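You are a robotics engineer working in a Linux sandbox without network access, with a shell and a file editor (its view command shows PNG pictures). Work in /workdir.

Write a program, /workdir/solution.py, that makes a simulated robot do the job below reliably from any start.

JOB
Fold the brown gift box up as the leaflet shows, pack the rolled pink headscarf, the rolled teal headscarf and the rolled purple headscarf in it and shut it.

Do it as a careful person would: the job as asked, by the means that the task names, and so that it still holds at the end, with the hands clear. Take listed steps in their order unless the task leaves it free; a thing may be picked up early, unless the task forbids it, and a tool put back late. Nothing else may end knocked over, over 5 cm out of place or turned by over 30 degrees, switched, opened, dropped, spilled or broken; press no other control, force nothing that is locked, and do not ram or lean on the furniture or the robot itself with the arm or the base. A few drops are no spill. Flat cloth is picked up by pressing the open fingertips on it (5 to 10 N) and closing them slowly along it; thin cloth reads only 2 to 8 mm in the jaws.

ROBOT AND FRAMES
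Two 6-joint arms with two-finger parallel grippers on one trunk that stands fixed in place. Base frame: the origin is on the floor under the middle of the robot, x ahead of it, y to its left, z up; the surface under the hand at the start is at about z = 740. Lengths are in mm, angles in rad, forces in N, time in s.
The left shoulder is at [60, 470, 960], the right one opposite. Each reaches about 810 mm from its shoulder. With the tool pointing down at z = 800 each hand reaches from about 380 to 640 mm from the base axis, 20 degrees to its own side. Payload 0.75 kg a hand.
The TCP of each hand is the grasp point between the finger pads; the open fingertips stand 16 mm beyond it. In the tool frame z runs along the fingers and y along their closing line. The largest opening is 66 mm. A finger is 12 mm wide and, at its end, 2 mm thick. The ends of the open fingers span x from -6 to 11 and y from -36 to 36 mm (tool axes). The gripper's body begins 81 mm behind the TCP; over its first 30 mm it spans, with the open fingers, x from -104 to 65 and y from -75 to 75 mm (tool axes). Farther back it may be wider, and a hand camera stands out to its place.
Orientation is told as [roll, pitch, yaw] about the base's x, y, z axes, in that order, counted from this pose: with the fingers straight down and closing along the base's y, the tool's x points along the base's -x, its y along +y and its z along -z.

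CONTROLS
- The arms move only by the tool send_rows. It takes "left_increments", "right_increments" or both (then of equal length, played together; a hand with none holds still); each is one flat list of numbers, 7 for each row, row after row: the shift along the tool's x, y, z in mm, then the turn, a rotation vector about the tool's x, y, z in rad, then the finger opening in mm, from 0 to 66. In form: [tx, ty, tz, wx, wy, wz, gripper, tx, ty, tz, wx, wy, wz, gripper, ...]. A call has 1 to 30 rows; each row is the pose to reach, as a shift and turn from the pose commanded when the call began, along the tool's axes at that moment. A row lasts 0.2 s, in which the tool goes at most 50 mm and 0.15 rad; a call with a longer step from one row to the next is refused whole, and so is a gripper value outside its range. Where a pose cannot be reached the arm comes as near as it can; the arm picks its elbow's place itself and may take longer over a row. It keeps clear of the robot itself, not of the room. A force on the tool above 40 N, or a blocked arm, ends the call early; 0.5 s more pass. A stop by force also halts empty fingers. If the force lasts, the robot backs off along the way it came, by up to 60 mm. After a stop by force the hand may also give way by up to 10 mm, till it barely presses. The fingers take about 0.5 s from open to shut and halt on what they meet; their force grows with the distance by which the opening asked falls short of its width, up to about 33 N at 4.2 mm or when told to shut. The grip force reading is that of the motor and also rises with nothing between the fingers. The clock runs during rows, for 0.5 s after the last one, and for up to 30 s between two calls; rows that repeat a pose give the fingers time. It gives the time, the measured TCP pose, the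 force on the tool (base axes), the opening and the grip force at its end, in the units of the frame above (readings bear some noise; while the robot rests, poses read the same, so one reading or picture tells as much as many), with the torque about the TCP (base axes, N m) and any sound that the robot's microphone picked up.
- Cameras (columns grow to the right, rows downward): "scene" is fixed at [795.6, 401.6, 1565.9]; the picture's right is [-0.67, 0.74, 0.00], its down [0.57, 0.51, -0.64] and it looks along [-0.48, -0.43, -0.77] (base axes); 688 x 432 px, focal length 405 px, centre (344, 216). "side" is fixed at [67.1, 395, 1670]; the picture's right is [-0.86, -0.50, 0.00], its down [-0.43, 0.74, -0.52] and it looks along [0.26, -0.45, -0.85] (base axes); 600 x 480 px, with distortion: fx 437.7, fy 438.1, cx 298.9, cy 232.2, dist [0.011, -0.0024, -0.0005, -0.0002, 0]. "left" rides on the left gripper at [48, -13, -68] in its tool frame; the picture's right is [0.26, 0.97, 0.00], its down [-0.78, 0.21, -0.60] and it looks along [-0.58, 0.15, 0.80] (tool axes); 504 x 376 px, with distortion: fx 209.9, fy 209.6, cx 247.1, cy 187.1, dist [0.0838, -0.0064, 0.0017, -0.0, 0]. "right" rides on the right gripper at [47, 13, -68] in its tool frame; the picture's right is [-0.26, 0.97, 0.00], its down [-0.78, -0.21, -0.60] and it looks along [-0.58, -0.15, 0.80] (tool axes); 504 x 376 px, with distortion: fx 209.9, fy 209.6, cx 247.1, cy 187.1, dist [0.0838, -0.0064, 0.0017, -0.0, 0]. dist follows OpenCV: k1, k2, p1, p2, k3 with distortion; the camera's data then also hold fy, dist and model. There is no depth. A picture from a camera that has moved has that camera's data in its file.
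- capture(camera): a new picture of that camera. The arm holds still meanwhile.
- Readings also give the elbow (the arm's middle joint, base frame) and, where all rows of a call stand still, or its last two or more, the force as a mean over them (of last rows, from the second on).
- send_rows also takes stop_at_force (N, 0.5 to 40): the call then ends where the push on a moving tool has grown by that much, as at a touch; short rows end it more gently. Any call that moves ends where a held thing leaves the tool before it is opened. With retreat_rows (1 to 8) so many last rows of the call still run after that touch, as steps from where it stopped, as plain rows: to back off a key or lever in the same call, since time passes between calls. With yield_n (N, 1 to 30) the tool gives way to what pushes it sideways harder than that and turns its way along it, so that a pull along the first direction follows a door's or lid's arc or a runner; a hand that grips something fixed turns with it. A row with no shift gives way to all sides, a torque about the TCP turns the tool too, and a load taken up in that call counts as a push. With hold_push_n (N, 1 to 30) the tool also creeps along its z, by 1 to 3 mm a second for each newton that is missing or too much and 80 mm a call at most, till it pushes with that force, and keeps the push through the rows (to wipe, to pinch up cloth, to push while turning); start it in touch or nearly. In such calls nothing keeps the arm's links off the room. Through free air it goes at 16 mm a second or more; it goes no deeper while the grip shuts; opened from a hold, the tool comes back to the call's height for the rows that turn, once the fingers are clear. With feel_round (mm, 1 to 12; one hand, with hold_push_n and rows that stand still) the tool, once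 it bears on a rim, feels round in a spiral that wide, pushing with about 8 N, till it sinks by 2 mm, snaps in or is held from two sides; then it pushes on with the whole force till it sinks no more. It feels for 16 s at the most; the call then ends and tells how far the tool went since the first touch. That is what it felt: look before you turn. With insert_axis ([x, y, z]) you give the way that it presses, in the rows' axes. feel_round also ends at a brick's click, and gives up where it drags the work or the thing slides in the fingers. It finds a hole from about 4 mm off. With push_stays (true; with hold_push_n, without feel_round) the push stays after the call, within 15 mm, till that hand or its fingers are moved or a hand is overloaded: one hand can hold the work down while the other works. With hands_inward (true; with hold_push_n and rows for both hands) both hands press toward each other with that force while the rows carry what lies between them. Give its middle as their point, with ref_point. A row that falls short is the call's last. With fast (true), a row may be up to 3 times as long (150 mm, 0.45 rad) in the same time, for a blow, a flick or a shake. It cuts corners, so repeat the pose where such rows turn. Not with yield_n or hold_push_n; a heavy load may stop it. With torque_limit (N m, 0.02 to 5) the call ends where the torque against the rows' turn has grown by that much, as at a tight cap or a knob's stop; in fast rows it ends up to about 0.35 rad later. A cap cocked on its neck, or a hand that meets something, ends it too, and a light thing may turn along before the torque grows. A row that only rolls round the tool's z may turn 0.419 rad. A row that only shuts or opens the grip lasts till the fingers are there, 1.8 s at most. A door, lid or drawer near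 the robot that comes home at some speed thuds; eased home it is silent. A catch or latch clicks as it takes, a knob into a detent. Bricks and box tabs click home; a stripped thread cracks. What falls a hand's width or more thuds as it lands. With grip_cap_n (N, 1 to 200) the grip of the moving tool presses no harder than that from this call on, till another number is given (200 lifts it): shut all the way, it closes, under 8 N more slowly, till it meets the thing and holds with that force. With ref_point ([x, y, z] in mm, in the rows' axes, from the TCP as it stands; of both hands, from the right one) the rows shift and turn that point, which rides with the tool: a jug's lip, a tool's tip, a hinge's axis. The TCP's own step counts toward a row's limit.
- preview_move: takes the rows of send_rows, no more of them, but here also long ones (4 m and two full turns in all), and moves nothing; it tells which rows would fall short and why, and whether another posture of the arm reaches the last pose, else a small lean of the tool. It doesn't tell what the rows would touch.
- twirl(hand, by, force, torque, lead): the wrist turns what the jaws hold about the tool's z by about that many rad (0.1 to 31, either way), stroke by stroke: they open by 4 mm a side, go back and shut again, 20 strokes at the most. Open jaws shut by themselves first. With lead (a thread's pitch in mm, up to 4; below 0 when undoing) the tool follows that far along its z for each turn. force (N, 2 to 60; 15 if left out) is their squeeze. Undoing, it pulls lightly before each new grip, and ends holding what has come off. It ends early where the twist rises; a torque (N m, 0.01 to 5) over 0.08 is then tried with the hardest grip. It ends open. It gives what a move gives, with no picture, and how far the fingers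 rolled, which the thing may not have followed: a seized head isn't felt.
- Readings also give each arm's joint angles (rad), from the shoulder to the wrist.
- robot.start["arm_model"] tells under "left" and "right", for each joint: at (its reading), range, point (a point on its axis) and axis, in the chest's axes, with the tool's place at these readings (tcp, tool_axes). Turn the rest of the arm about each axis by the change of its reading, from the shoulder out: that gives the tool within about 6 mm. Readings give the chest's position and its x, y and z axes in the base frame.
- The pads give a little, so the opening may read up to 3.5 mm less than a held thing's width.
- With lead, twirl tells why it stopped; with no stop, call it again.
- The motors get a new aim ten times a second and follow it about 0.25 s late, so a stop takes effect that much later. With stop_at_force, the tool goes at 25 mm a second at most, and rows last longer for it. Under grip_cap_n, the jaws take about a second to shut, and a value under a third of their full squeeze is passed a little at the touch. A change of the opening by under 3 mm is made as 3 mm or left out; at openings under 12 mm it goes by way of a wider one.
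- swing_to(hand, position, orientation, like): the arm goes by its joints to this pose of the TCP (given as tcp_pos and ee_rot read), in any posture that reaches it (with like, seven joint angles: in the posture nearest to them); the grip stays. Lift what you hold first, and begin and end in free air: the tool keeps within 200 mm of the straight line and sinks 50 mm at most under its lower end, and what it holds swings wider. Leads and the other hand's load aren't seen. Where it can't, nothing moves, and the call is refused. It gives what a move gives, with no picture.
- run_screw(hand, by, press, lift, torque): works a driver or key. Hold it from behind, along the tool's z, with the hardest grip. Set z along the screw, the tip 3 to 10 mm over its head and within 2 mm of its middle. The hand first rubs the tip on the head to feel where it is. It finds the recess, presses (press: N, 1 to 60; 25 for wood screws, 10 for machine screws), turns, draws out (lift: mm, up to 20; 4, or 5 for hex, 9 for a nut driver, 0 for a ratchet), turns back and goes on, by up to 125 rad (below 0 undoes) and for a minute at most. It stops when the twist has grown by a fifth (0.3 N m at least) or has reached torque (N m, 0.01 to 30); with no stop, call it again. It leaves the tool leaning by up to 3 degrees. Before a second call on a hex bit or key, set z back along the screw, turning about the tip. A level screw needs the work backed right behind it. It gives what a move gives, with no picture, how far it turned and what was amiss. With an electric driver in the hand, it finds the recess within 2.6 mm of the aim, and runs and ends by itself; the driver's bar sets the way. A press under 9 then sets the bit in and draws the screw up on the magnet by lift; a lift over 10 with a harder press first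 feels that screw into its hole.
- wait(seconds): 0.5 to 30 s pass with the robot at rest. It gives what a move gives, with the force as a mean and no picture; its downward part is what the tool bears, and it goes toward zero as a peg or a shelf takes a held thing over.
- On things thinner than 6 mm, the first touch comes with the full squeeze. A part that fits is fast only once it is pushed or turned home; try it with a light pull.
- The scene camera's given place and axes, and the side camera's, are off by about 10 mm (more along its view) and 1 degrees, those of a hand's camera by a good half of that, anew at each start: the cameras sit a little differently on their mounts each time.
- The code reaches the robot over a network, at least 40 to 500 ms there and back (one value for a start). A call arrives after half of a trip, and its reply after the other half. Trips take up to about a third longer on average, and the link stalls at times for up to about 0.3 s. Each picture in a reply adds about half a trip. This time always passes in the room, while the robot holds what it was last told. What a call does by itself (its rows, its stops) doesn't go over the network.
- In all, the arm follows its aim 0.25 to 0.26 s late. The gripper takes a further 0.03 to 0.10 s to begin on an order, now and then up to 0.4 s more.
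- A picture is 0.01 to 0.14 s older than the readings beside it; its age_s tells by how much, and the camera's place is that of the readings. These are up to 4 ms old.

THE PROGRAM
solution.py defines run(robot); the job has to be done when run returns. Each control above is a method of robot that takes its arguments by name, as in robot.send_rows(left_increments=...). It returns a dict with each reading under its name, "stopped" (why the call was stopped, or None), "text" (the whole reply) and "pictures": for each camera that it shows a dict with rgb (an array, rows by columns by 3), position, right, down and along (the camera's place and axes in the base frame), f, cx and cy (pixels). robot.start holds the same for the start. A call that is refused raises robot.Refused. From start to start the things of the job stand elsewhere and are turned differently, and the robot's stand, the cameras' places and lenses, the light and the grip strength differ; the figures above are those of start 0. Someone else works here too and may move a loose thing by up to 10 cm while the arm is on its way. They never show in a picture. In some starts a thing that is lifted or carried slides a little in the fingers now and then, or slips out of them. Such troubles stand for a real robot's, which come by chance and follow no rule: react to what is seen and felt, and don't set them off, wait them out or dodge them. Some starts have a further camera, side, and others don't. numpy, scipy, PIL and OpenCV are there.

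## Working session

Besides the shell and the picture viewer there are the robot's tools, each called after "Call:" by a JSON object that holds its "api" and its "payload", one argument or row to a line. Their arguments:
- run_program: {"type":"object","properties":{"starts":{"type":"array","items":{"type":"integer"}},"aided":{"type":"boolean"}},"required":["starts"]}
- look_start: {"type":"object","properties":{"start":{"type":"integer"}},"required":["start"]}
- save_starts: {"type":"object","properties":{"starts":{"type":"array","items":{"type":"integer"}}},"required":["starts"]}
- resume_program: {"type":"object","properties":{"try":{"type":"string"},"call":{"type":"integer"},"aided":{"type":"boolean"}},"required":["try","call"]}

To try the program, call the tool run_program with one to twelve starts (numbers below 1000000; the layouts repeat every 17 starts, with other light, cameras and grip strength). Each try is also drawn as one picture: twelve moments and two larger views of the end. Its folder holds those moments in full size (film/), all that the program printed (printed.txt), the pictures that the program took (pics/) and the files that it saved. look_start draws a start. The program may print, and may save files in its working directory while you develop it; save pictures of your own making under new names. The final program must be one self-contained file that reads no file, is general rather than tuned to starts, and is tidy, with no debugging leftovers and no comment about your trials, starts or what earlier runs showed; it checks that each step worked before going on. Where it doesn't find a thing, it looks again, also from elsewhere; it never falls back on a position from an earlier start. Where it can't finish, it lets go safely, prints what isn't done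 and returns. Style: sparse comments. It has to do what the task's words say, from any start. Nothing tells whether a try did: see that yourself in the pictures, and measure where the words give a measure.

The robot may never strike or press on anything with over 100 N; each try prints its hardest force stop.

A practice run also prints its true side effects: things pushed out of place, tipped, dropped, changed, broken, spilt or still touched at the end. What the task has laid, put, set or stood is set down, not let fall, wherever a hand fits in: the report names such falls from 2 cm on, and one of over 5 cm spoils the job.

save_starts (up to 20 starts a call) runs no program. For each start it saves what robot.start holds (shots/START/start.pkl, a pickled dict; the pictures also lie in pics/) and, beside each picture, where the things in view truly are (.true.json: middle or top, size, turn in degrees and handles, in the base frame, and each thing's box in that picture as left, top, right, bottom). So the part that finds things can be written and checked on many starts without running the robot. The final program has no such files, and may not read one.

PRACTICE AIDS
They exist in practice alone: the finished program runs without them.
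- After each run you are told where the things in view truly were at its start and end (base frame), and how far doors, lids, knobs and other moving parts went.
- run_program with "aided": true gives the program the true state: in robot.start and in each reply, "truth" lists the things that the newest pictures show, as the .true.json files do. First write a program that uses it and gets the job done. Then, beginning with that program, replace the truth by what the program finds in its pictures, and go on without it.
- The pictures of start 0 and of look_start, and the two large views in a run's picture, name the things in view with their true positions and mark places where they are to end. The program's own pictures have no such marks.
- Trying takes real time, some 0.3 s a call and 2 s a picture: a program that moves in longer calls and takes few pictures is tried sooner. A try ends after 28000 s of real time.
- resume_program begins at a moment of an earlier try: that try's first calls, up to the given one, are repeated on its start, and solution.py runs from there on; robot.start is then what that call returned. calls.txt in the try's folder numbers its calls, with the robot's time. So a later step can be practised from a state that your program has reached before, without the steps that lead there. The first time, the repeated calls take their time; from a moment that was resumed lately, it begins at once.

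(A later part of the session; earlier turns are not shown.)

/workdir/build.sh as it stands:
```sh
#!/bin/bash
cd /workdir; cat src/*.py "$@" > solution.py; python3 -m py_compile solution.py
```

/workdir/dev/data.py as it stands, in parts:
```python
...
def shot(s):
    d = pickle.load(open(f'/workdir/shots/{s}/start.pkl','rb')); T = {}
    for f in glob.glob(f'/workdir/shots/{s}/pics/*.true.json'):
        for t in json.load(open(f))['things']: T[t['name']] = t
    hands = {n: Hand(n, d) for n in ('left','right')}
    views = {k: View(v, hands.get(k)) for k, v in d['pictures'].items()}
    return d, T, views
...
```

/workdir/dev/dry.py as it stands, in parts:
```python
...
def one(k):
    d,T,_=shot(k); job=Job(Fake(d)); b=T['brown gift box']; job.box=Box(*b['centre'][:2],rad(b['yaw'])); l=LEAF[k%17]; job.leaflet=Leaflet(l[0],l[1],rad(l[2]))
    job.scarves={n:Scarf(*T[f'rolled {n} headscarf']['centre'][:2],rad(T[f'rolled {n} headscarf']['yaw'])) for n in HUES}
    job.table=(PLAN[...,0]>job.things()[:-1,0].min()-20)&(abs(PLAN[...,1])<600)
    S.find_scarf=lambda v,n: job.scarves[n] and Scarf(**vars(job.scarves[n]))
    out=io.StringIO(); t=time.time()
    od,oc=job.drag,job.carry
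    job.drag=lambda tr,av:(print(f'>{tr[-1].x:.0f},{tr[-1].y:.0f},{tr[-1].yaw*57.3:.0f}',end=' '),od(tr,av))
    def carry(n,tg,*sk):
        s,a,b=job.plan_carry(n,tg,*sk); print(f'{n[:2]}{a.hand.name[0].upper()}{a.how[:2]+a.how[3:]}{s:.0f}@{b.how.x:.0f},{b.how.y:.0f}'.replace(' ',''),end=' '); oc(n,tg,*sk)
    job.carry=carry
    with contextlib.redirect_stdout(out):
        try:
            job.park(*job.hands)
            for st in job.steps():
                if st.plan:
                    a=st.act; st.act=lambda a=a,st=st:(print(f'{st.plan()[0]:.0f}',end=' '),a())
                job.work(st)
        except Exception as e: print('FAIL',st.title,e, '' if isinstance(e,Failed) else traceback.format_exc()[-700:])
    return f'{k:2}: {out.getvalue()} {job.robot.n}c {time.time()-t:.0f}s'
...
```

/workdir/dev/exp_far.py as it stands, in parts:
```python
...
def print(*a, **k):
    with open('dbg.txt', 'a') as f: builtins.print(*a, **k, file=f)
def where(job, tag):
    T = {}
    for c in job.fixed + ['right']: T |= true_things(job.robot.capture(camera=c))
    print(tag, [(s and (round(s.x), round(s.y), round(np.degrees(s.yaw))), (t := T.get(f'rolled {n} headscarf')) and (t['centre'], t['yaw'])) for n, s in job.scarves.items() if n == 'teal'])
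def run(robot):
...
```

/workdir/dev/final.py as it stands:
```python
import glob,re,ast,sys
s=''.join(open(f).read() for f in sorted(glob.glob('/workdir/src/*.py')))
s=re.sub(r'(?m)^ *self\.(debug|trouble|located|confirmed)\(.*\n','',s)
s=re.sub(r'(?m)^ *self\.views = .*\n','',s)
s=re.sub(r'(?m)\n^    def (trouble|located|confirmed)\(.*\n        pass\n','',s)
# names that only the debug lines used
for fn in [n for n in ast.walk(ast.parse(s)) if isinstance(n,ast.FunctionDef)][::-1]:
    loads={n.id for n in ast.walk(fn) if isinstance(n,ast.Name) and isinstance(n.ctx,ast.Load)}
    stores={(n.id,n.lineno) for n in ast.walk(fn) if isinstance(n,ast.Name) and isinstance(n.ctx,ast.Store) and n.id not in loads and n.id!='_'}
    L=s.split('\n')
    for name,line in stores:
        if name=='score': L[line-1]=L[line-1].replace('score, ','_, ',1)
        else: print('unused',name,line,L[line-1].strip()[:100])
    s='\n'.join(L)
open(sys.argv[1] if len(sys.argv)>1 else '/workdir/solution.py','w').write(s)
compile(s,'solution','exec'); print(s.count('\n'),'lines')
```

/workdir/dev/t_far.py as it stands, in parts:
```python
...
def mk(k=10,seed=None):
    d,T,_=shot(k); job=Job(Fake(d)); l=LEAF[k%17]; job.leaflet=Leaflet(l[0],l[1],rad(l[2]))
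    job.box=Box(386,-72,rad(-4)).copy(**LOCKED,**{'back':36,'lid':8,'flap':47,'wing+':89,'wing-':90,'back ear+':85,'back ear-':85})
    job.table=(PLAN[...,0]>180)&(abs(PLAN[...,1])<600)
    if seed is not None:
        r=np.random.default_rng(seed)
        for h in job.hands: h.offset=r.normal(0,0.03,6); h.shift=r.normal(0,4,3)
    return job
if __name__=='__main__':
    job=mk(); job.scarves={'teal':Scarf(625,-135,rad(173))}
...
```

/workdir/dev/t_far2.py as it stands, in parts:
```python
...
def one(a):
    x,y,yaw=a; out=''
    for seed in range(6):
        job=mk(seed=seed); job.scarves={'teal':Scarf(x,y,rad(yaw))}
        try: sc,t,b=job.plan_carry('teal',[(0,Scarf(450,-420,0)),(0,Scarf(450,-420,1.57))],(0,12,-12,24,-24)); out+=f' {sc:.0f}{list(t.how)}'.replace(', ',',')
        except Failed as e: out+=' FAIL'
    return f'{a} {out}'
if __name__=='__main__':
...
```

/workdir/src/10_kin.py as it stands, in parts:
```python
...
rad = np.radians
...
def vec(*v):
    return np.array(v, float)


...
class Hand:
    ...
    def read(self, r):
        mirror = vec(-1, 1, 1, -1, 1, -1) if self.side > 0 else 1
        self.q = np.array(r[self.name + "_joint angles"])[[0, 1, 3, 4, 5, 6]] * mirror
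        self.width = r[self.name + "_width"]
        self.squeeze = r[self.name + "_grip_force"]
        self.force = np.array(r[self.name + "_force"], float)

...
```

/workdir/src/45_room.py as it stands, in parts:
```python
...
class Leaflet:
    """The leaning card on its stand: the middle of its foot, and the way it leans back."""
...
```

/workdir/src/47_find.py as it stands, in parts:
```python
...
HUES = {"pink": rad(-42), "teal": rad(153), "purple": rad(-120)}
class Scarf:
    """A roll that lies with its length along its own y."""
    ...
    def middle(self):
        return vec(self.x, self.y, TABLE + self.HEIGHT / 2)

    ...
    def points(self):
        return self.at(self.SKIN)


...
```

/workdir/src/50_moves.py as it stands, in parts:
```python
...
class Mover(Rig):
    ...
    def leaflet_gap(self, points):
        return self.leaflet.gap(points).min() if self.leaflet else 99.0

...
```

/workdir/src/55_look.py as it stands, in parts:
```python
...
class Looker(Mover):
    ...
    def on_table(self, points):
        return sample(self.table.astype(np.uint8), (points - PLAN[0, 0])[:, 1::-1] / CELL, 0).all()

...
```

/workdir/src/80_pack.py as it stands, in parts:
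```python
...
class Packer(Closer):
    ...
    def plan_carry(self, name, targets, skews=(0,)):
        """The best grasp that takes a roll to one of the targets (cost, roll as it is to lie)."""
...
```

```bash
cd /workdir; ./build.sh; python3 - <<'E'
s=open('/workdir/dev/dry.py').read()
s=s.replace("""    d,T,_=shot(k); job""","""    d,T,_=shot(k%17); job""")
s=s.replace("""    S.find_scarf=lambda""","""    if k>=100:
        r=np.random.default_rng(k)
        for h in job.hands: h.offset=r.normal(0,1,6)*vec(.012,.008,.008,.05,.035,.03); h.shift=r.normal(0,1,3)*(9,9,1.5)
        job.leaflet=Leaflet(l[0]+r.normal(0,8),l[1]+r.normal(0,12),rad(l[2]+r.normal(0,2)))
        for n,s in list(job.scarves.items()):
            for _ in range(50):
                a=r.uniform(0,7); t=Scarf(*(s.middle[:2]+r.uniform(40,100)*vec(np.cos(a),np.sin(a))),s.yaw+r.normal(0,.1)); P=t.points()
                O=np.vstack([job.box.points()]+[o.points() for m,o in job.scarves.items() if m!=n])
                if cKDTree(O[:,:2]).query(P[:,:2])[0].min()>20 and job.leaflet_gap(P)>25 and job.on_table(P): job.scarves[n]=t; break
        k=f"{k}({k%17}) "+' '.join(f'{s.x:.0f},{s.y:.0f},{s.yaw*57.3:.0f}' for s in job.scarves.values())
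    S.find_scarf=lambda""")
open('/workdir/dev/dry.py','w').write(s)
E
timeout 570 python3 dev/dry.py $(seq 102 115) > /tmp/fuzz1.txt 2>&1; cut -c1-330 /tmp/fuzz1.txt
```

```text
102(0) 301,282,-69 179,-409,-25 297,-520,-32: 15 piL[0,0,0]10@390,440 >398,-25,0 9 >392,-5,0 5 6 4 5 >386,-5,-4 -3 >398,-25,0 1 10 >398,-65,0 9 13 12 piL[-12,0,0]11@347,-60 packing the teal headscarf: no grasp for the teal headscarf
packing the teal headscarf: no grasp for the teal headscarf
packing the teal headscarf: no grasp for the teal headscarf
packing the teal headscarf: no grasp for the teal headscarf
packing the teal headscarf: no grasp for the teal headscarf
packing the teal headscarf: no grasp for the teal headscarf
packing the teal headscarf: no grasp for the teal headscarf
packing the teal headscarf: no grasp for the teal headscarf
packing the teal headscarf: no grasp for the teal headscarf
packing the teal headscarf: no grasp for the teal headscarf
packing the teal headscarf: no grasp for the teal headscarf
packing the teal headscarf: no grasp for the teal headscarf
FAIL packing the teal headscarf packing the teal headscarf failed 
 704c 85s
103(1) 665,287,-110 507,-257,-117 448,-435,-71: 9 14 >392,-5,0 5 6 3 4 teR[0,0,0]6@330,-500 >386,-45,-8 -2 >398,-25,0 1 10 >398,-65,0 10 13 12 piL[-24,0,0]10@347,-60 teR[0,0,0]14@449,-60 puR[0,0,0]7@398,-60  664c 90s
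104(2) 425,469,33 516,-240,-50 220,-432,79: 11 7 5 6 >398,-25,0 5 5 >380,-5,-12 -2 >398,-25,0 teR[0,0,0]9@540,-340 1 11 6 12 piL[0,0,0]14@420,480 12 piL[0,0,0]14@347,-20 teR[0,0,0]13@449,-20 puR[-24,0,0]3@398,-20  644c 106s
105(3) 451,428,-171 290,-213,-75 432,-432,-27: 9 14 teR[0,0,0]8@300,-400 >392,-5,0 5 6 5 5 >386,-45,-8 -2 >398,-25,0 1 10 >386,-85,0 9 13 12 piL[-12,0,0]11@335,-80 teR[0,0,0]14@437,-80 puR[0,0,0]7@386,-80  664c 100s
106(4) 565,352,117 344,-361,-115 602,-297,-123: >368,-25,0 7 >398,-25,0 9 5 6 5 5 >392,-45,-8 -2 >398,-25,0 teR[0,0,0]13@390,-400 1 11 >386,-85,0 9 13 piL[0,0,0]10@480,440 12 piL[12,0,0]12@335,-80 teR[0,0,0]14@437,-80 puR[0,0,0]7@386,-80  694c 120s
107(5) 344,499,-71 450,-263,-47 340,-186,-55: teR[0,0,0]11@390,-400 puR[0,0,0]7@390,-500 >368,-25,0 8 >398,-25,0 9 >404,15,0 5 6 5 5 >386,-5,-4 -3 >398,-25,0 1 10 >398,-65,0 10 13 12 piL[12,0,0]11@347,-60 teR[0,0,0]14@449,-60 puR[0,0,0]7@398,-60  724c 79s
108(6) 379,396,-119 475,-314,-76 303,-388,-142: 13 9 >392,-5,0 5 5 4 4 >368,-5,-8 -1 >398,-25,0 teR[0,0,0]11@450,-400 1 >386,-45,4 11 >386,-65,0 8 13 piL[0,0,0]13@390,440 12 piL[-12,0,0]11@335,-60 teR[0,0,0]14@437,-60 puR[0,0,0]7@386,-60  702c 105s
109(7) 319,430,-91 509,-225,143 212,-295,75: 12 8 >392,-5,0 teR[0,0,0]9@390,-400 5 6 5 5 >386,-45,-8 -2 >398,-25,0 1 10 >398,-65,0 9 13 12 piL[12,0,0]11@347,-60 teR[0,0,0]14@449,-60 puR[-24,0,0]4@398,-60  663c 91s
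110(8) 397,394,174 292,-395,44 235,-451,51: 14 >398,-25,0 9 >392,-5,0 5 6 5 5 >386,-5,-4 -3 >398,-25,0 1 10 >386,-85,0 9 13 piL[0,0,0]13@390,440 12 piL[-12,0,0]11@335,-80 teR[0,0,0]14@437,-80 puR[-24,0,0]4@386,-80  687c 90s
```

```bash
cd /workdir; cat > dev/t_near.py <<'E'
import sys; sys.path.insert(0,'/workdir/dev')
from t_far import *
def one(a):
    x,y=a; out=''
    for yaw in range(0,180,22):
        job=mk(seed=1); job.scarves={'teal':Scarf(x,y,rad(yaw))}
        try: sc,t,b=job.plan_carry('teal',[(0,Scarf(450,-420,0)),(0,Scarf(450,-420,1.57))],(0,12,-12,24,-24)); out+=f' {sc:.0f}{list(t.how)}'.replace(', ',',')
        except Failed as e: out+=' FAIL'
    return f'{a} {out}'
if __name__=='__main__':
    with mp.Pool(2) as P:
        for o in P.imap(one,list(product((180,195,210,225),(-280,-410,-480)))): print(o,flush=True)
    for k in range(17):
        d,T,_=shot(k); print(k,[tuple(int(v) for v in T[f'rolled {n} headscarf']['centre'][:2]) for n in HUES],end='; ')
E
time python3 dev/t_near.py
```

```text
(180, -280)  FAIL FAIL -10[-36,0,1,24] -1[-36,0,-1,24] 6[-36,0,-1,0] -2[-36,0,1,0] -10[-36,0,1,-24] FAIL FAIL
(180, -410)  FAIL FAIL -10[-36,0,1,24] -4[-36,7,1,12] 0[-36,14,-1,0] -2[-36,0,1,0] -10[-36,0,1,-24] FAIL FAIL
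(180, -480)  FAIL FAIL -10[-36,0,1,24] -4[-36,7,1,12] 0[-36,14,-1,0] -2[-36,0,1,0] -10[-36,0,1,-24] FAIL FAIL
(195, -280)  -18[36,14,-1,-24] -11[-36,14,1,0] -1[-36,0,-1,24] 5[-36,0,-1,0] 11[-24,0,-1,0] 6[-36,0,-1,0] -1[-36,-7,1,-12] -9[-36,-7,1,-24] -17[-36,-14,1,-24]
(195, -410)  -18[36,14,-1,-24] -11[-36,14,1,0] -2[-36,7,1,12] 5[-36,7,-1,0] 7[-36,0,1,0] 3[-36,-7,1,0] -1[-36,-7,1,-12] -9[-36,-7,1,-24] -17[-36,-14,1,-24]
(195, -480)  -18[-36,14,1,24] -11[-36,14,1,0] -2[-36,7,1,12] 5[-36,7,-1,0] 7[-36,0,1,0] 5[-36,-7,-1,0] -1[-36,-7,1,-12] -9[-36,-7,1,-24] -17[-36,-14,1,-24]
(210, -280)  -2[0,14,-1,0] 2[-24,14,1,0] 6[-36,7,-1,0] 10[-24,0,-1,0] 12[-24,0,-1,0] 10[-24,0,-1,0] 7[-36,0,1,0] 3[-24,-14,1,0] -3[-12,-14,1,0]
(210, -410)  -2[0,14,-1,0] 2[-24,14,1,0] 6[-36,7,-1,0] 7[-36,0,1,0] 7[-36,0,1,0] 7[-36,0,1,0] 7[-36,0,1,0] 3[-24,-14,1,0] -3[-12,-14,1,0]
(210, -480)  -2[0,14,1,0] 2[-24,14,1,0] 6[-36,7,-1,0] 7[-36,0,1,0] 7[-36,0,1,0] 7[-36,0,1,0] 7[-36,0,1,0] 3[-24,-14,1,0] -3[-12,-14,1,0]
(225, -280)  8[0,14,-1,0] 7[-12,14,1,0] 9[-36,0,-1,0] 12[-24,0,-1,0] 12[-24,0,1,0] 11[-12,0,-1,0] 9[-24,0,1,0] 7[-12,-14,1,0] 8[0,-14,1,0]
(225, -410)  8[0,14,-1,0] 7[-12,14,1,0] 9[-24,7,1,0] 10[-24,0,1,0] 12[-24,0,1,0] 10[-24,0,1,0] 9[-24,0,1,0] 7[-12,-14,1,0] 8[0,-14,1,0]
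(225, -480)  8[0,14,-1,0] 7[-12,14,1,0] 9[-24,7,1,0] 10[-24,0,1,0] 12[-24,0,1,0] 10[-24,0,1,0] 9[-24,0,1,0] 7[-12,-14,1,0] 8[0,-14,1,0]
0 [(261, 216), (259, -351), (251, -489)]; 1 [(577, 264), (471, -277), (470, -380)]; 2 [(448, 391), (455, -275), (302, -424)]; 3 [(492, 395), (320, -252), (427, -358)]; 4 [(529, 325), (333, -296), (509, -291)]; 5 [(274, 485), (419, -175), (298, -226)]; 6 [(308, 334), (433, -248), (351, -356)]; 7 [(354, 343), (464, -186), (253, -278)]; 8 [(334, 419), (235, -334), (270, -491)]; 9 [(235, 313), (362, -500), (225, -301)]; 10 [(363, 502), (625, -135), (479, -248)]; 11 [(255, 379), (381, -370), (311, -492)]; 12 [(338, 391), (415, -241), (325, -401)]; 13 [(332, 211), (486, -410), (355, -387)]; 14 [(344, 351), (341, -264), (259, -446)]; 15 [(487, 393), (522, -273), (415, -414)]; 16 [(343, 285), (344, -321), (413, -450)]; 
real	0m25.156s
user	0m35.956s
sys	0m1.169s
```

```bash
cd /workdir; python3 dev/final.py; cp solution.py backup/final_075.py; rm -rf backup/src_075; cp -r src backup/src_075; grep -c "debug\|truth\|open(\|pickle\|imwrite" solution.py; diff backup/final_072.py solution.py
```

```text
2405 lines
0
2048,2050c2048,2050
< def grasp_pose(scarf, lean, roll, flip, floor=0.0):
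<     """Jaws across a roll; the wrist lies along it by lean and across it by roll."""
<     across, along, _ = rot_z(scarf.yaw).T
---
> def grasp_pose(scarf, lean, roll, flip, skew=0, floor=0.0):
>     """Jaws across a roll; the wrist lies along it by lean and across it by roll. Skewed jaws turn it as they shut."""
>     across, along, _ = rot_z(scarf.yaw + rad(skew)).T
2112c2112
<     def plan_carry(self, name, targets):
---
>     def plan_carry(self, name, targets, skews=(0,)):
2119c2119
<         for hand, *how in product(self.hands, (0, 12, -12, 24, -24, 36, -36), (0, 7, -7, 14, -14), (1, -1)):
---
>         for hand, *how in product(self.hands, (0, 12, -12, 24, -24, 36, -36), (0, 7, -7, 14, -14), (1, -1), skews):
2121c2121
<             options.append(Move(hand, [hover(take), take], width, abs(how[0]) / 8 + abs(how[1]) / 2.5, how))
---
>             options.append(Move(hand, [hover(take), take], width, np.abs(how) @ (1 / 8, 1 / 2.5, 0, 1 / 3), how))
2128c2128
<                 put = grasp_pose(Scarf(target.x, target.y, target.yaw + half), *take.how, self.floor(target) + 1)
---
>                 put = grasp_pose(Scarf(target.x, target.y, target.yaw + half), *take.how[:3], floor=self.floor(target) + 1)
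2137c2137
<     def carry(self, name, targets):
---
>     def carry(self, name, targets, skews=(0,)):
2141c2141
<             known, (_, take, put) = self.scarves[name], self.plan_carry(name, targets)
---
>             known, (_, take, put) = self.scarves[name], self.plan_carry(name, targets, skews)
2157c2157,2158
<         self.follow(hand, [pose] * 6, 0, grip_cap_n=14)
---
>         # Tilted jaws keep their lower finger on the table, or the upper one would ride up over the roll.
>         self.follow(hand, [pose] * 6, 0, push=-UP * abs(take.how[1]) / 3.5, grip_cap_n=14)
2210c2211,2216
<         self.carry(name, sorted(spots, key=lambda s: s[0])[:12])
---
>         spots = sorted(spots, key=lambda s: s[0])[:12]
>         try:
>             self.plan_carry(name, spots)
>         except Failed:
>             self.scarves[name] = self.close_look(scarf.middle, name)
>         self.carry(name, spots, (0, 12, -12, 24, -24))
```

Call:
{"api": "run_program", "payload": {
  "starts": [95,94,97,91,96,85]
}}

```text
start 95: the program ran to its end; ended at 1779 s after 957 calls; force stops 0; side effects: none; picture: runs/075_start95/film.png
truly, at the start (base frame, mm): brown gift box middle [331.0, 49.0, 741.0], turned 14.0 degrees; rolled pink headscarf middle [363.0, 502.0, 752.0], turned 67.0 degrees; brown gift box inside top [330.0, 51.0, 743.0], turned 14.0 degrees; rolled teal headscarf middle [625.0, -135.0, 752.0], turned 173.0 degrees; rolled purple headscarf middle [479.0, -248.0, 752.0], turned 9.0 degrees; brown gift box right lid wing middle [390.0, 260.0, 741.0], turned to 0.0 degrees (shut 90.0, open 0.0); brown gift box right back ear middle [424.0, 171.0, 741.0], turned to 0.0 degrees (shut 90.0, open 0.0); brown gift box left front ear middle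 [238.0, -75.0, 741.0], turned to -0.0 degrees (shut 90.0, open 0.0); brown gift box lid middle [284.0, 229.0, 741.0], turned to -0.0 degrees (shut 90.0, open 0.0); brown gift box front wall middle [354.0, -44.0, 741.0], turned to -0.0 degrees (shut 90.0, open 0.0); brown gift box wall top middle [361.0, -70.0, 741.0], turned to -0.0 degrees (shut 90.0, open 0.0); brown gift box inner wall middle [368.0, -96.0, 741.0], turned to -0.0 degrees (shut 90.0, open 0.0); brown gift box lid flap middle [263.0, 313.0, 741.0], turned to 0.0 degrees (shut 90.0, open 0.0); brown gift box back wall middle [307.0, 142.0, 741.0], turned to -0.0 degrees (shut 90.0, open 0.0); brown gift box left side middle [214.0, 19.0, 741.0], turned to 0.0 degrees (shut 90.0, open 0.0); brown gift box right side middle [448.0, 79.0, 741.0], turned to 0.0 degrees (shut 90.0, open 0.0)
truly, at the end (base frame, mm): brown gift box middle [394.0, -71.0, 741.0], turned 0.0 degrees; rolled pink headscarf middle [341.0, -62.0, 755.0], turned 179.0 degrees; brown gift box inside top [394.0, -69.0, 743.0], turned 0.0 degrees; rolled teal headscarf middle [449.0, -62.0, 755.0], turned -177.0 degrees; rolled purple headscarf middle [394.0, -70.0, 755.0], turned 179.0 degrees; brown gift box wall top middle [394.0, -139.0, 790.0], turned to 79.3 degrees (shut 90.0, open 0.0); brown gift box left front ear middle [326.0, -139.0, 766.0], turned to 89.6 degrees (shut 90.0, open 0.0); brown gift box front wall middle [394.0, -143.0, 766.0], turned to 89.5 degrees (shut 90.0, open 0.0); brown gift box inner wall middle [394.0, -135.0, 767.0], turned to 99.7 degrees (shut 90.0, open 0.0); brown gift box lid flap middle [394.0, -131.0, 771.0], turned to 87.3 degrees (shut 90.0, open 0.0); brown gift box right front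 ear middle [461.0, -139.0, 766.0], turned to 89.6 degrees (shut 90.0, open 0.0); brown gift box left lid wing middle [302.0, -67.0, 772.0], turned to 90.2 degrees (shut 90.0, open 0.0); brown gift box left side middle [297.0, -71.0, 766.0], turned to 89.1 degrees (shut 90.0, open 0.0); brown gift box lid middle [394.0, -64.0, 790.0], turned to 92.2 degrees (shut 90.0, open 0.0); brown gift box right lid wing middle [486.0, -67.0, 772.0], turned to 88.8 degrees (shut 90.0, open 0.0); brown gift box right side middle [491.0, -71.0, 766.0], turned to 89.1 degrees (shut 90.0, open 0.0)
truly, parts that move: brown gift box right lid wing turns from 90 (shut) to 0 (open) degrees: 0 at the start, 0 to 172 on the way, 88.8 at the end; brown gift box right back ear turns from 90 (shut) to 0 (open) degrees: 0 at the start, -18.3 to 155.2 on the way, 89.6 at the end; brown gift box left front ear turns from 90 (shut) to 0 (open) degrees: -0 at the start, -29 to 155.7 on the way, 89.6 at the end; brown gift box lid turns from 90 (shut) to 0 (open) degrees: -0 at the start, -2.4 to 92.3 on the way, 92.2 at the end; brown gift box front wall turns from 90 (shut) to 0 (open) degrees: -0 at the start, -0.2 to 92.7 on the way, 89.5 at the end; brown gift box wall top turns from 90 (shut) to 0 (open) degrees: -0 at the start, -0.1 to 97.7 on the way, 79.3 at the end; brown gift box inner wall turns from 90 (shut) to 0 (open) degrees: -0 at the start, -1 to 112.4 on the way, 99.7 at the end; brown gift box lid flap turns from 90 (shut) to 0 (open) degrees: 0 at the start, 0 to 102.9 on the way, 87.3 at the end
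The box is folded, packed and shut.

start 94: the program ran to its end; ended at 2426 s after 1255 calls; force stops 0; side effects: none; picture: runs/075_start94/film.png
truly, at the start (base frame, mm): brown gift box middle [306.0, -65.0, 741.0], turned -7.0 degrees; rolled pink headscarf middle [234.0, 313.0, 752.0], turned -174.0 degrees; brown gift box inside top [307.0, -64.0, 743.0], turned -7.0 degrees; rolled teal headscarf middle [362.0, -500.0, 752.0], turned 115.0 degrees; rolled purple headscarf middle [225.0, -301.0, 752.0], turned -6.0 degrees; brown gift box back wall middle [318.0, 30.0, 741.0], turned to -0.0 degrees (shut 90.0, open 0.0); brown gift box left back ear middle [199.0, 44.0, 741.0], turned to 0.0 degrees (shut 90.0, open 0.0); brown gift box lid middle [330.0, 119.0, 741.0], turned to -0.0 degrees (shut 90.0, open 0.0); brown gift box right front ear middle [414.0, -177.0, 741.0], turned to -0.0 degrees (shut 90.0, open 0.0); brown gift box inner wall middle [288.0, -214.0, 741.0], turned to -0.0 degrees (shut 90.0, open 0.0); brown gift box left lid wing middle [221.0, 136.0, 741.0], turned to 0.0 degrees (shut 90.0, open 0.0); brown gift box left side middle [187.0, -50.0, 741.0], turned to 0.0 degrees (shut 90.0, open 0.0); brown gift box right back ear middle [438.0, 14.0, 741.0], turned to 0.0 degrees (shut 90.0, open 0.0); brown gift box wall top middle [291.0, -188.0, 741.0], turned to -0.0 degrees (shut 90.0, open 0.0); brown gift box right lid wing middle [439.0, 109.0, 741.0], turned to 0.0 degrees (shut 90.0, open 0.0); brown gift box right side middle [426.0, -80.0, 741.0], turned to 0.0 degrees (shut 90.0, open 0.0)
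truly, at the end (base frame, mm): brown gift box middle [385.0, -65.0, 741.0], turned 0.0 degrees; rolled pink headscarf middle [332.0, -63.0, 755.0], turned 1.0 degrees; brown gift box inside top [385.0, -64.0, 743.0], turned 0.0 degrees; rolled teal headscarf middle [439.0, -60.0, 755.0], turned 179.0 degrees; rolled purple headscarf middle [386.0, -55.0, 755.0], turned 0.0 degrees; brown gift box wall top middle [385.0, -134.0, 790.0], turned to 79.3 degrees (shut 90.0, open 0.0); brown gift box front wall middle [385.0, -137.0, 766.0], turned to 89.5 degrees (shut 90.0, open 0.0); brown gift box inner wall middle [385.0, -130.0, 767.0], turned to 99.9 degrees (shut 90.0, open 0.0); brown gift box lid flap middle [385.0, -126.0, 763.0], turned to 84.2 degrees (shut 90.0, open 0.0); brown gift box right front ear middle [452.0, -134.0, 766.0], turned to 89.6 degrees (shut 90.0, open 0.0); brown gift box left side middle [288.0, -66.0, 766.0], turned to 89.8 degrees (shut 90.0, open 0.0); brown gift box left lid wing middle [293.0, -61.0, 768.0], turned to 90.0 degrees (shut 90.0, open 0.0); brown gift box lid middle [385.0, -58.0, 786.0], turned to 95.3 degrees (shut 90.0, open 0.0); brown gift box right side middle [481.0, -65.0, 766.0], turned to 89.8 degrees (shut 90.0, open 0.0); brown gift box right lid wing middle [477.0, -60.0, 768.0], turned to 89.0 degrees (shut 90.0, open 0.0); brown gift box left back ear middle [315.0, 3.0, 766.0], turned to 89.4 degrees (shut 90.0, open 0.0)
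truly, parts that move: brown gift box back wall turns from 90 (shut) to 0 (open) degrees: -0 at the start, -0.1 to 90.6 on the way, 87.5 at the end; brown gift box left back ear turns from 90 (shut) to 0 (open) degrees: 0 at the start, -34.5 to 155.7 on the way, 89.4 at the end; brown gift box lid turns from 90 (shut) to 0 (open) degrees: -0 at the start, -2.7 to 95.3 on the way, 95.3 at the end; brown gift box right front ear turns from 90 (shut) to 0 (open) degrees: -0 at the start, -18.4 to 160.5 on the way, 89.6 at the end; brown gift box inner wall turns from 90 (shut) to 0 (open) degrees: -0 at the start, -0.9 to 111.7 on the way, 99.9 at the end; brown gift box left lid wing turns from 90 (shut) to 0 (open) degrees: 0 at the start, 0 to 172 on the way, 90 at the end; brown gift box left side turns from 90 (shut) to 0 (open) degrees: 0 at the start, 0 to 148.6 on the way, 89.8 at the end; brown gift box right back ear turns from 90 (shut) to 0 (open) degrees: 0 at the start, -18.3 to 153.4 on the way, 89.4 at the end
raising the near side: the side- stayed flat
folding in the far wing: the wing+ stayed flat
The box is folded, packed and shut.

start 97: the program ran to its end; ended at 1973 s after 1019 calls; force stops 0; side effects: scarf box lid is still touched; scarf box flap is still touched; scarf box left dust is still touched; picture: runs/075_start97/film.png
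truly, at the start (base frame, mm): brown gift box middle [310.0, 6.0, 741.0], turned 4.0 degrees; rolled pink headscarf middle [338.0, 391.0, 752.0], turned 83.0 degrees; brown gift box inside top [310.0, 7.0, 743.0], turned 4.0 degrees; rolled teal headscarf middle [415.0, -241.0, 752.0], turned -125.0 degrees; rolled purple headscarf middle [325.0, -401.0, 752.0], turned 40.0 degrees; brown gift box back wall middle [303.0, 101.0, 741.0], turned to -0.0 degrees (shut 90.0, open 0.0); brown gift box right back ear middle [423.0, 109.0, 741.0], turned to 0.0 degrees (shut 90.0, open 0.0); brown gift box lid middle [297.0, 191.0, 741.0], turned to -0.0 degrees (shut 90.0, open 0.0); brown gift box right side middle [430.0, 14.0, 741.0], turned to 0.0 degrees (shut 90.0, open 0.0); brown gift box right lid wing middle [407.0, 202.0, 741.0], turned to 0.0 degrees (shut 90.0, open 0.0); brown gift box left back ear middle [183.0, 92.0, 741.0], turned to 0.0 degrees (shut 90.0, open 0.0); brown gift box inner wall middle [320.0, -144.0, 741.0], turned to -0.0 degrees (shut 90.0, open 0.0); brown gift box left side middle [190.0, -3.0, 741.0], turned to 0.0 degrees (shut 90.0, open 0.0); brown gift box front wall middle [317.0, -90.0, 741.0], turned to -0.0 degrees (shut 90.0, open 0.0); brown gift box left lid wing middle [187.0, 187.0, 741.0], turned to 0.0 degrees (shut 90.0, open 0.0); brown gift box wall top middle [319.0, -117.0, 741.0], turned to -0.0 degrees (shut 90.0, open 0.0)
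truly, at the end (base frame, mm): brown gift box middle [324.0, -266.0, 780.0], turned 23.0 degrees; rolled pink headscarf middle [386.0, 481.0, 752.0], turned 90.0 degrees; brown gift box inside top [324.0, -264.0, 782.0], turned 23.0 degrees; rolled teal headscarf middle [451.0, -420.0, 752.0], turned 180.0 degrees; rolled purple headscarf middle [325.0, -401.0, 752.0], turned 40.0 degrees; brown gift box left front ear middle [298.0, -358.0, 828.0], turned to 81.7 degrees (shut 90.0, open 0.0); brown gift box left side middle [245.0, -302.0, 837.0], turned to 77.2 degrees (shut 90.0, open 0.0); brown gift box inner wall middle [375.0, -337.0, 829.0], turned to 33.9 degrees (shut 90.0, open 0.0); brown gift box wall top middle [375.0, -357.0, 811.0], turned to 56.6 degrees (shut 90.0, open 0.0); brown gift box front wall middle [363.0, -345.0, 791.0], turned to 50.9 degrees (shut 90.0, open 0.0); brown gift box left back ear middle [242.0, -224.0, 839.0], turned to 78.1 degrees (shut 90.0, open 0.0); brown gift box right front ear middle [423.0, -305.0, 776.0], turned to 80.2 degrees (shut 90.0, open 0.0); brown gift box back wall middle [290.0, -177.0, 788.0], turned to 3.4 degrees (shut 90.0, open 0.0); brown gift box right side middle [419.0, -227.0, 768.0], turned to 81.1 degrees (shut 90.0, open 0.0); brown gift box right back ear middle [371.0, -169.0, 786.0], turned to 79.4 degrees (shut 90.0, open 0.0); brown gift box left lid wing middle [163.0, -131.0, 839.0], turned to 0.1 degrees (shut 90.0, open 0.0)
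truly, parts that move: brown gift box back wall turns from 90 (shut) to 0 (open) degrees: -0 at the start, -0 to 18.1 on the way, 3.4 at the end; brown gift box right back ear turns from 90 (shut) to 0 (open) degrees: 0 at the start, -18.6 to 155.5 on the way, 79.4 at the end; brown gift box lid turns from 90 (shut) to 0 (open) degrees: -0 at the start, -1.9 to 3.8 on the way, 0.7 at the end; brown gift box right side turns from 90 (shut) to 0 (open) degrees: 0 at the start, 0 to 142.9 on the way, 81.1 at the end; brown gift box right lid wing turns from 90 (shut) to 0 (open) degrees: 0 at the start, 0 to 0.9 on the way, 0.8 at the end; brown gift box left back ear turns from 90 (shut) to 0 (open) degrees: 0 at the start, -25.7 to 154 on the way, 78.1 at the end; brown gift box inner wall turns from 90 (shut) to 0 (open) degrees: -0 at the start, -1.1 to 66 on the way, 33.9 at the end; brown gift box left side turns from 90 (shut) to 0 (open) degrees: 0 at the start, 0 to 146.5 on the way, 77.2 at the end
raising the near side: the headscarf is not in the fingers
rolling the front wall in: the box isn't as it should be
rolling the front wall in: a pose was out of reach
looking at the box: the box is not in sight
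looking at the box: the box is not in sight
looking at the box: the box is not in sight
Stopped, as looking at the box failed. Not done: rolling the front wall in, folding in the far wing, folding in the near wing, creasing the flap, raising the back wall, packing the pink headscarf, packing the teal headscarf, packing the purple headscarf, shutting the lid.

start 91: the program ran to its end; ended at 2466 s after 1088 calls; force stops 0; side effects: none; picture: runs/075_start91/film.png
truly, at the start (base frame, mm): brown gift box middle [347.0, -21.0, 741.0], turned 36.0 degrees; rolled pink headscarf middle [308.0, 334.0, 752.0], turned -133.0 degrees; brown gift box inside top [346.0, -20.0, 743.0], turned 36.0 degrees; rolled teal headscarf middle [433.0, -248.0, 752.0], turned -76.0 degrees; rolled purple headscarf middle [351.0, -356.0, 752.0], turned -145.0 degrees; brown gift box right back ear middle [390.0, 126.0, 741.0], turned to 0.0 degrees (shut 90.0, open 0.0); brown gift box back wall middle [292.0, 57.0, 741.0], turned to -0.0 degrees (shut 90.0, open 0.0); brown gift box right lid wing middle [327.0, 197.0, 741.0], turned to 0.0 degrees (shut 90.0, open 0.0); brown gift box lid middle [239.0, 130.0, 741.0], turned to -0.0 degrees (shut 90.0, open 0.0); brown gift box right side middle [446.0, 49.0, 741.0], turned to 0.0 degrees (shut 90.0, open 0.0); brown gift box inner wall middle [435.0, -143.0, 741.0], turned to -0.0 degrees (shut 90.0, open 0.0); brown gift box lid flap middle [189.0, 200.0, 741.0], turned to 0.0 degrees (shut 90.0, open 0.0); brown gift box left back ear middle [194.0, -14.0, 741.0], turned to 0.0 degrees (shut 90.0, open 0.0); brown gift box left lid wing middle [148.0, 68.0, 741.0], turned to 0.0 degrees (shut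 90.0, open 0.0); brown gift box wall top middle [419.0, -121.0, 741.0], turned to -0.0 degrees (shut 90.0, open 0.0); brown gift box right front ear middle [502.0, -30.0, 741.0], turned to -0.0 degrees (shut 90.0, open 0.0)
truly, at the end (base frame, mm): brown gift box middle [385.0, -68.0, 741.0], turned -4.0 degrees; rolled pink headscarf middle [330.0, -66.0, 755.0], turned -2.0 degrees; brown gift box inside top [385.0, -67.0, 743.0], turned -4.0 degrees; rolled teal headscarf middle [439.0, -67.0, 755.0], turned -4.0 degrees; rolled purple headscarf middle [385.0, -67.0, 755.0], turned -4.0 degrees; brown gift box wall top middle [381.0, -137.0, 790.0], turned to 80.1 degrees (shut 90.0, open 0.0); brown gift box left front ear middle [313.0, -132.0, 766.0], turned to 89.6 degrees (shut 90.0, open 0.0); brown gift box front wall middle [381.0, -140.0, 766.0], turned to 89.5 degrees (shut 90.0, open 0.0); brown gift box lid flap middle [381.0, -129.0, 773.0], turned to 88.2 degrees (shut 90.0, open 0.0); brown gift box inner wall middle [381.0, -133.0, 767.0], turned to 98.9 degrees (shut 90.0, open 0.0); brown gift box right front ear middle [448.0, -141.0, 766.0], turned to 89.6 degrees (shut 90.0, open 0.0); brown gift box lid middle [386.0, -61.0, 791.0], turned to 91.2 degrees (shut 90.0, open 0.0); brown gift box left lid wing middle [294.0, -59.0, 773.0], turned to 90.8 degrees (shut 90.0, open 0.0); brown gift box left side middle [288.0, -62.0, 766.0], turned to 89.0 degrees (shut 90.0, open 0.0); brown gift box right lid wing middle [477.0, -71.0, 773.0], turned to 89.3 degrees (shut 90.0, open 0.0); brown gift box right side middle [482.0, -75.0, 766.0], turned to 89.0 degrees (shut 90.0, open 0.0)
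truly, parts that move: brown gift box right back ear turns from 90 (shut) to 0 (open) degrees: 0 at the start, -25.3 to 155.9 on the way, 89.4 at the end; brown gift box back wall turns from 90 (shut) to 0 (open) degrees: -0 at the start, -0.1 to 90.6 on the way, 87.2 at the end; brown gift box right lid wing turns from 90 (shut) to 0 (open) degrees: 0 at the start, 0 to 169.5 on the way, 89.3 at the end; brown gift box lid turns from 90 (shut) to 0 (open) degrees: -0 at the start, -1.2 to 91.2 on the way, 91.2 at the end; brown gift box right side turns from 90 (shut) to 0 (open) degrees: 0 at the start, 0 to 145.8 on the way, 89 at the end; brown gift box inner wall turns from 90 (shut) to 0 (open) degrees: -0 at the start, -1 to 110 on the way, 98.9 at the end; brown gift box lid flap turns from 90 (shut) to 0 (open) degrees: 0 at the start, 0 to 104.6 on the way, 88.2 at the end; brown gift box left back ear turns from 90 (shut) to 0 (open) degrees: 0 at the start, -32.5 to 154 on the way, 89.4 at the end
raising the far side: the side+ stayed flat
creasing the flap: the flap stayed flat
The box is folded, packed and shut.

start 96: the program ran to its end; ended at 2311 s after 1152 calls; force stops 0; side effects: none; picture: runs/075_start96/film.png
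truly, at the start (base frame, mm): brown gift box middle [353.0, -73.0, 741.0], turned 16.0 degrees; rolled pink headscarf middle [255.0, 379.0, 752.0], turned -149.0 degrees; brown gift box inside top [352.0, -71.0, 743.0], turned 16.0 degrees; rolled teal headscarf middle [381.0, -370.0, 752.0], turned -35.0 degrees; rolled purple headscarf middle [311.0, -492.0, 752.0], turned -83.0 degrees; brown gift box back wall middle [327.0, 19.0, 741.0], turned to -0.0 degrees (shut 90.0, open 0.0); brown gift box lid middle [303.0, 106.0, 741.0], turned to -0.0 degrees (shut 90.0, open 0.0); brown gift box left back ear middle [211.0, -14.0, 741.0], turned to 0.0 degrees (shut 90.0, open 0.0); brown gift box inner wall middle [393.0, -218.0, 741.0], turned to -0.0 degrees (shut 90.0, open 0.0); brown gift box left lid wing middle [196.0, 80.0, 741.0], turned to 0.0 degrees (shut 90.0, open 0.0); brown gift box wall top middle [386.0, -192.0, 741.0], turned to -0.0 degrees (shut 90.0, open 0.0); brown gift box left front ear middle [263.0, -199.0, 741.0], turned to -0.0 degrees (shut 90.0, open 0.0); brown gift box front wall middle [378.0, -165.0, 741.0], turned to -0.0 degrees (shut 90.0, open 0.0); brown gift box left side middle [236.0, -105.0, 741.0], turned to 0.0 degrees (shut 90.0, open 0.0); brown gift box right back ear middle [443.0, 51.0, 741.0], turned to 0.0 degrees (shut 90.0, open 0.0); brown gift box lid flap middle [280.0, 189.0, 741.0], turned to 0.0 degrees (shut 90.0, open 0.0)
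truly, at the end (base frame, mm): brown gift box middle [389.0, -70.0, 741.0], turned -1.0 degrees; rolled pink headscarf middle [335.0, -65.0, 755.0], turned -1.0 degrees; brown gift box inside top [389.0, -68.0, 743.0], turned -1.0 degrees; rolled teal headscarf middle [446.0, -72.0, 755.0], turned 172.0 degrees; rolled purple headscarf middle [389.0, -66.0, 755.0], turned -3.0 degrees; brown gift box wall top middle [388.0, -139.0, 790.0], turned to 80.5 degrees (shut 90.0, open 0.0); brown gift box left front ear middle [320.0, -138.0, 766.0], turned to 89.6 degrees (shut 90.0, open 0.0); brown gift box front wall middle [387.0, -142.0, 766.0], turned to 89.5 degrees (shut 90.0, open 0.0); brown gift box inner wall middle [388.0, -135.0, 767.0], turned to 98.5 degrees (shut 90.0, open 0.0); brown gift box lid flap middle [388.0, -130.0, 771.0], turned to 87.3 degrees (shut 90.0, open 0.0); brown gift box right front ear middle [455.0, -140.0, 766.0], turned to 89.6 degrees (shut 90.0, open 0.0); brown gift box left lid wing middle [297.0, -65.0, 772.0], turned to 90.5 degrees (shut 90.0, open 0.0); brown gift box left side middle [292.0, -69.0, 766.0], turned to 89.2 degrees (shut 90.0, open 0.0); brown gift box lid middle [389.0, -63.0, 790.0], turned to 92.3 degrees (shut 90.0, open 0.0); brown gift box right lid wing middle [481.0, -67.0, 772.0], turned to 88.9 degrees (shut 90.0, open 0.0); brown gift box right side middle [485.0, -72.0, 766.0], turned to 89.2 degrees (shut 90.0, open 0.0)
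truly, parts that move: brown gift box back wall turns from 90 (shut) to 0 (open) degrees: -0 at the start, -0.1 to 90.5 on the way, 87.3 at the end; brown gift box lid turns from 90 (shut) to 0 (open) degrees: -0 at the start, -1.2 to 92.3 on the way, 92.3 at the end; brown gift box left back ear turns from 90 (shut) to 0 (open) degrees: 0 at the start, -36.3 to 152.4 on the way, 89.4 at the end; brown gift box inner wall turns from 90 (shut) to 0 (open) degrees: -0 at the start, -1.2 to 110.3 on the way, 98.5 at the end; brown gift box left lid wing turns from 90 (shut) to 0 (open) degrees: 0 at the start, 0 to 172 on the way, 90.5 at the end; brown gift box wall top turns from 90 (shut) to 0 (open) degrees: -0 at the start, -0.1 to 98.9 on the way, 80.5 at the end; brown gift box left front ear turns from 90 (shut) to 0 (open) degrees: -0 at the start, -36.4 to 159 on the way, 89.6 at the end; brown gift box front wall turns from 90 (shut) to 0 (open) degrees: -0 at the start, -0 to 92 on the way, 89.5 at the end
packing the purple headscarf: the purple headscarf has moved
The box is folded, packed and shut.

start 85: the program ran to its end; ended at 2119 s after 1076 calls; force stops 0; side effects: none; picture: runs/075_start85/film.png
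truly, at the start (base frame, mm): brown gift box middle [334.0, -100.0, 741.0], turned -28.0 degrees; rolled pink headscarf middle [261.0, 216.0, 752.0], turned -75.0 degrees; brown gift box inside top [335.0, -98.0, 743.0], turned -28.0 degrees; rolled teal headscarf middle [259.0, -351.0, 752.0], turned -34.0 degrees; rolled purple headscarf middle [251.0, -489.0, 752.0], turned -32.0 degrees; brown gift box left side middle [228.0, -42.0, 741.0], turned to 0.0 degrees (shut 90.0, open 0.0); brown gift box left back ear middle [274.0, 41.0, 741.0], turned to 0.0 degrees (shut 90.0, open 0.0); brown gift box back wall middle [380.0, -16.0, 741.0], turned to -0.0 degrees (shut 90.0, open 0.0); brown gift box left front ear middle [182.0, -128.0, 741.0], turned to -0.0 degrees (shut 90.0, open 0.0); brown gift box front wall middle [289.0, -184.0, 741.0], turned to -0.0 degrees (shut 90.0, open 0.0); brown gift box left lid wing middle [328.0, 119.0, 741.0], turned to 0.0 degrees (shut 90.0, open 0.0); brown gift box wall top middle [276.0, -208.0, 741.0], turned to -0.0 degrees (shut 90.0, open 0.0); brown gift box lid middle [423.0, 64.0, 741.0], turned to -0.0 degrees (shut 90.0, open 0.0); brown gift box inner wall middle [263.0, -232.0, 741.0], turned to -0.0 degrees (shut 90.0, open 0.0); brown gift box right side middle [441.0, -157.0, 741.0], turned to 0.0 degrees (shut 90.0, open 0.0); brown gift box right back ear middle [486.0, -73.0, 741.0], turned to 0.0 degrees (shut 90.0, open 0.0)
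truly, at the end (base frame, mm): brown gift box middle [385.0, -73.0, 741.0], turned -1.0 degrees; rolled pink headscarf middle [330.0, -69.0, 755.0], turned -1.0 degrees; brown gift box inside top [385.0, -71.0, 743.0], turned -1.0 degrees; rolled teal headscarf middle [441.0, -73.0, 755.0], turned 0.0 degrees; rolled purple headscarf middle [386.0, -65.0, 755.0], turned 178.0 degrees; brown gift box wall top middle [384.0, -141.0, 790.0], turned to 80.9 degrees (shut 90.0, open 0.0); brown gift box left front ear middle [316.0, -139.0, 766.0], turned to 89.6 degrees (shut 90.0, open 0.0); brown gift box front wall middle [384.0, -144.0, 766.0], turned to 89.5 degrees (shut 90.0, open 0.0); brown gift box inner wall middle [384.0, -137.0, 767.0], turned to 98.2 degrees (shut 90.0, open 0.0); brown gift box lid flap middle [384.0, -133.0, 763.0], turned to 84.4 degrees (shut 90.0, open 0.0); brown gift box right front ear middle [451.0, -143.0, 766.0], turned to 89.6 degrees (shut 90.0, open 0.0); brown gift box left side middle [289.0, -70.0, 766.0], turned to 89.7 degrees (shut 90.0, open 0.0); brown gift box left lid wing middle [294.0, -65.0, 768.0], turned to 90.8 degrees (shut 90.0, open 0.0); brown gift box lid middle [385.0, -65.0, 786.0], turned to 95.3 degrees (shut 90.0, open 0.0); brown gift box right side middle [482.0, -75.0, 766.0], turned to 89.7 degrees (shut 90.0, open 0.0); brown gift box right lid wing middle [478.0, -70.0, 768.0], turned to 88.5 degrees (shut 90.0, open 0.0)
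truly, parts that move: brown gift box left side turns from 90 (shut) to 0 (open) degrees: 0 at the start, 0 to 147.3 on the way, 89.7 at the end; brown gift box left back ear turns from 90 (shut) to 0 (open) degrees: 0 at the start, -28.3 to 151.9 on the way, 89.4 at the end; brown gift box back wall turns from 90 (shut) to 0 (open) degrees: -0 at the start, -0.1 to 90.6 on the way, 87.5 at the end; brown gift box left front ear turns from 90 (shut) to 0 (open) degrees: -0 at the start, -28.3 to 155.2 on the way, 89.6 at the end; brown gift box front wall turns from 90 (shut) to 0 (open) degrees: -0 at the start, -0 to 92.4 on the way, 89.5 at the end; brown gift box left lid wing turns from 90 (shut) to 0 (open) degrees: 0 at the start, 0 to 172 on the way, 90.8 at the end; brown gift box wall top turns from 90 (shut) to 0 (open) degrees: -0 at the start, -0.1 to 99 on the way, 80.9 at the end; brown gift box lid turns from 90 (shut) to 0 (open) degrees: -0 at the start, -1.2 to 95.3 on the way, 95.3 at the end
The box is folded, packed and shut.
```

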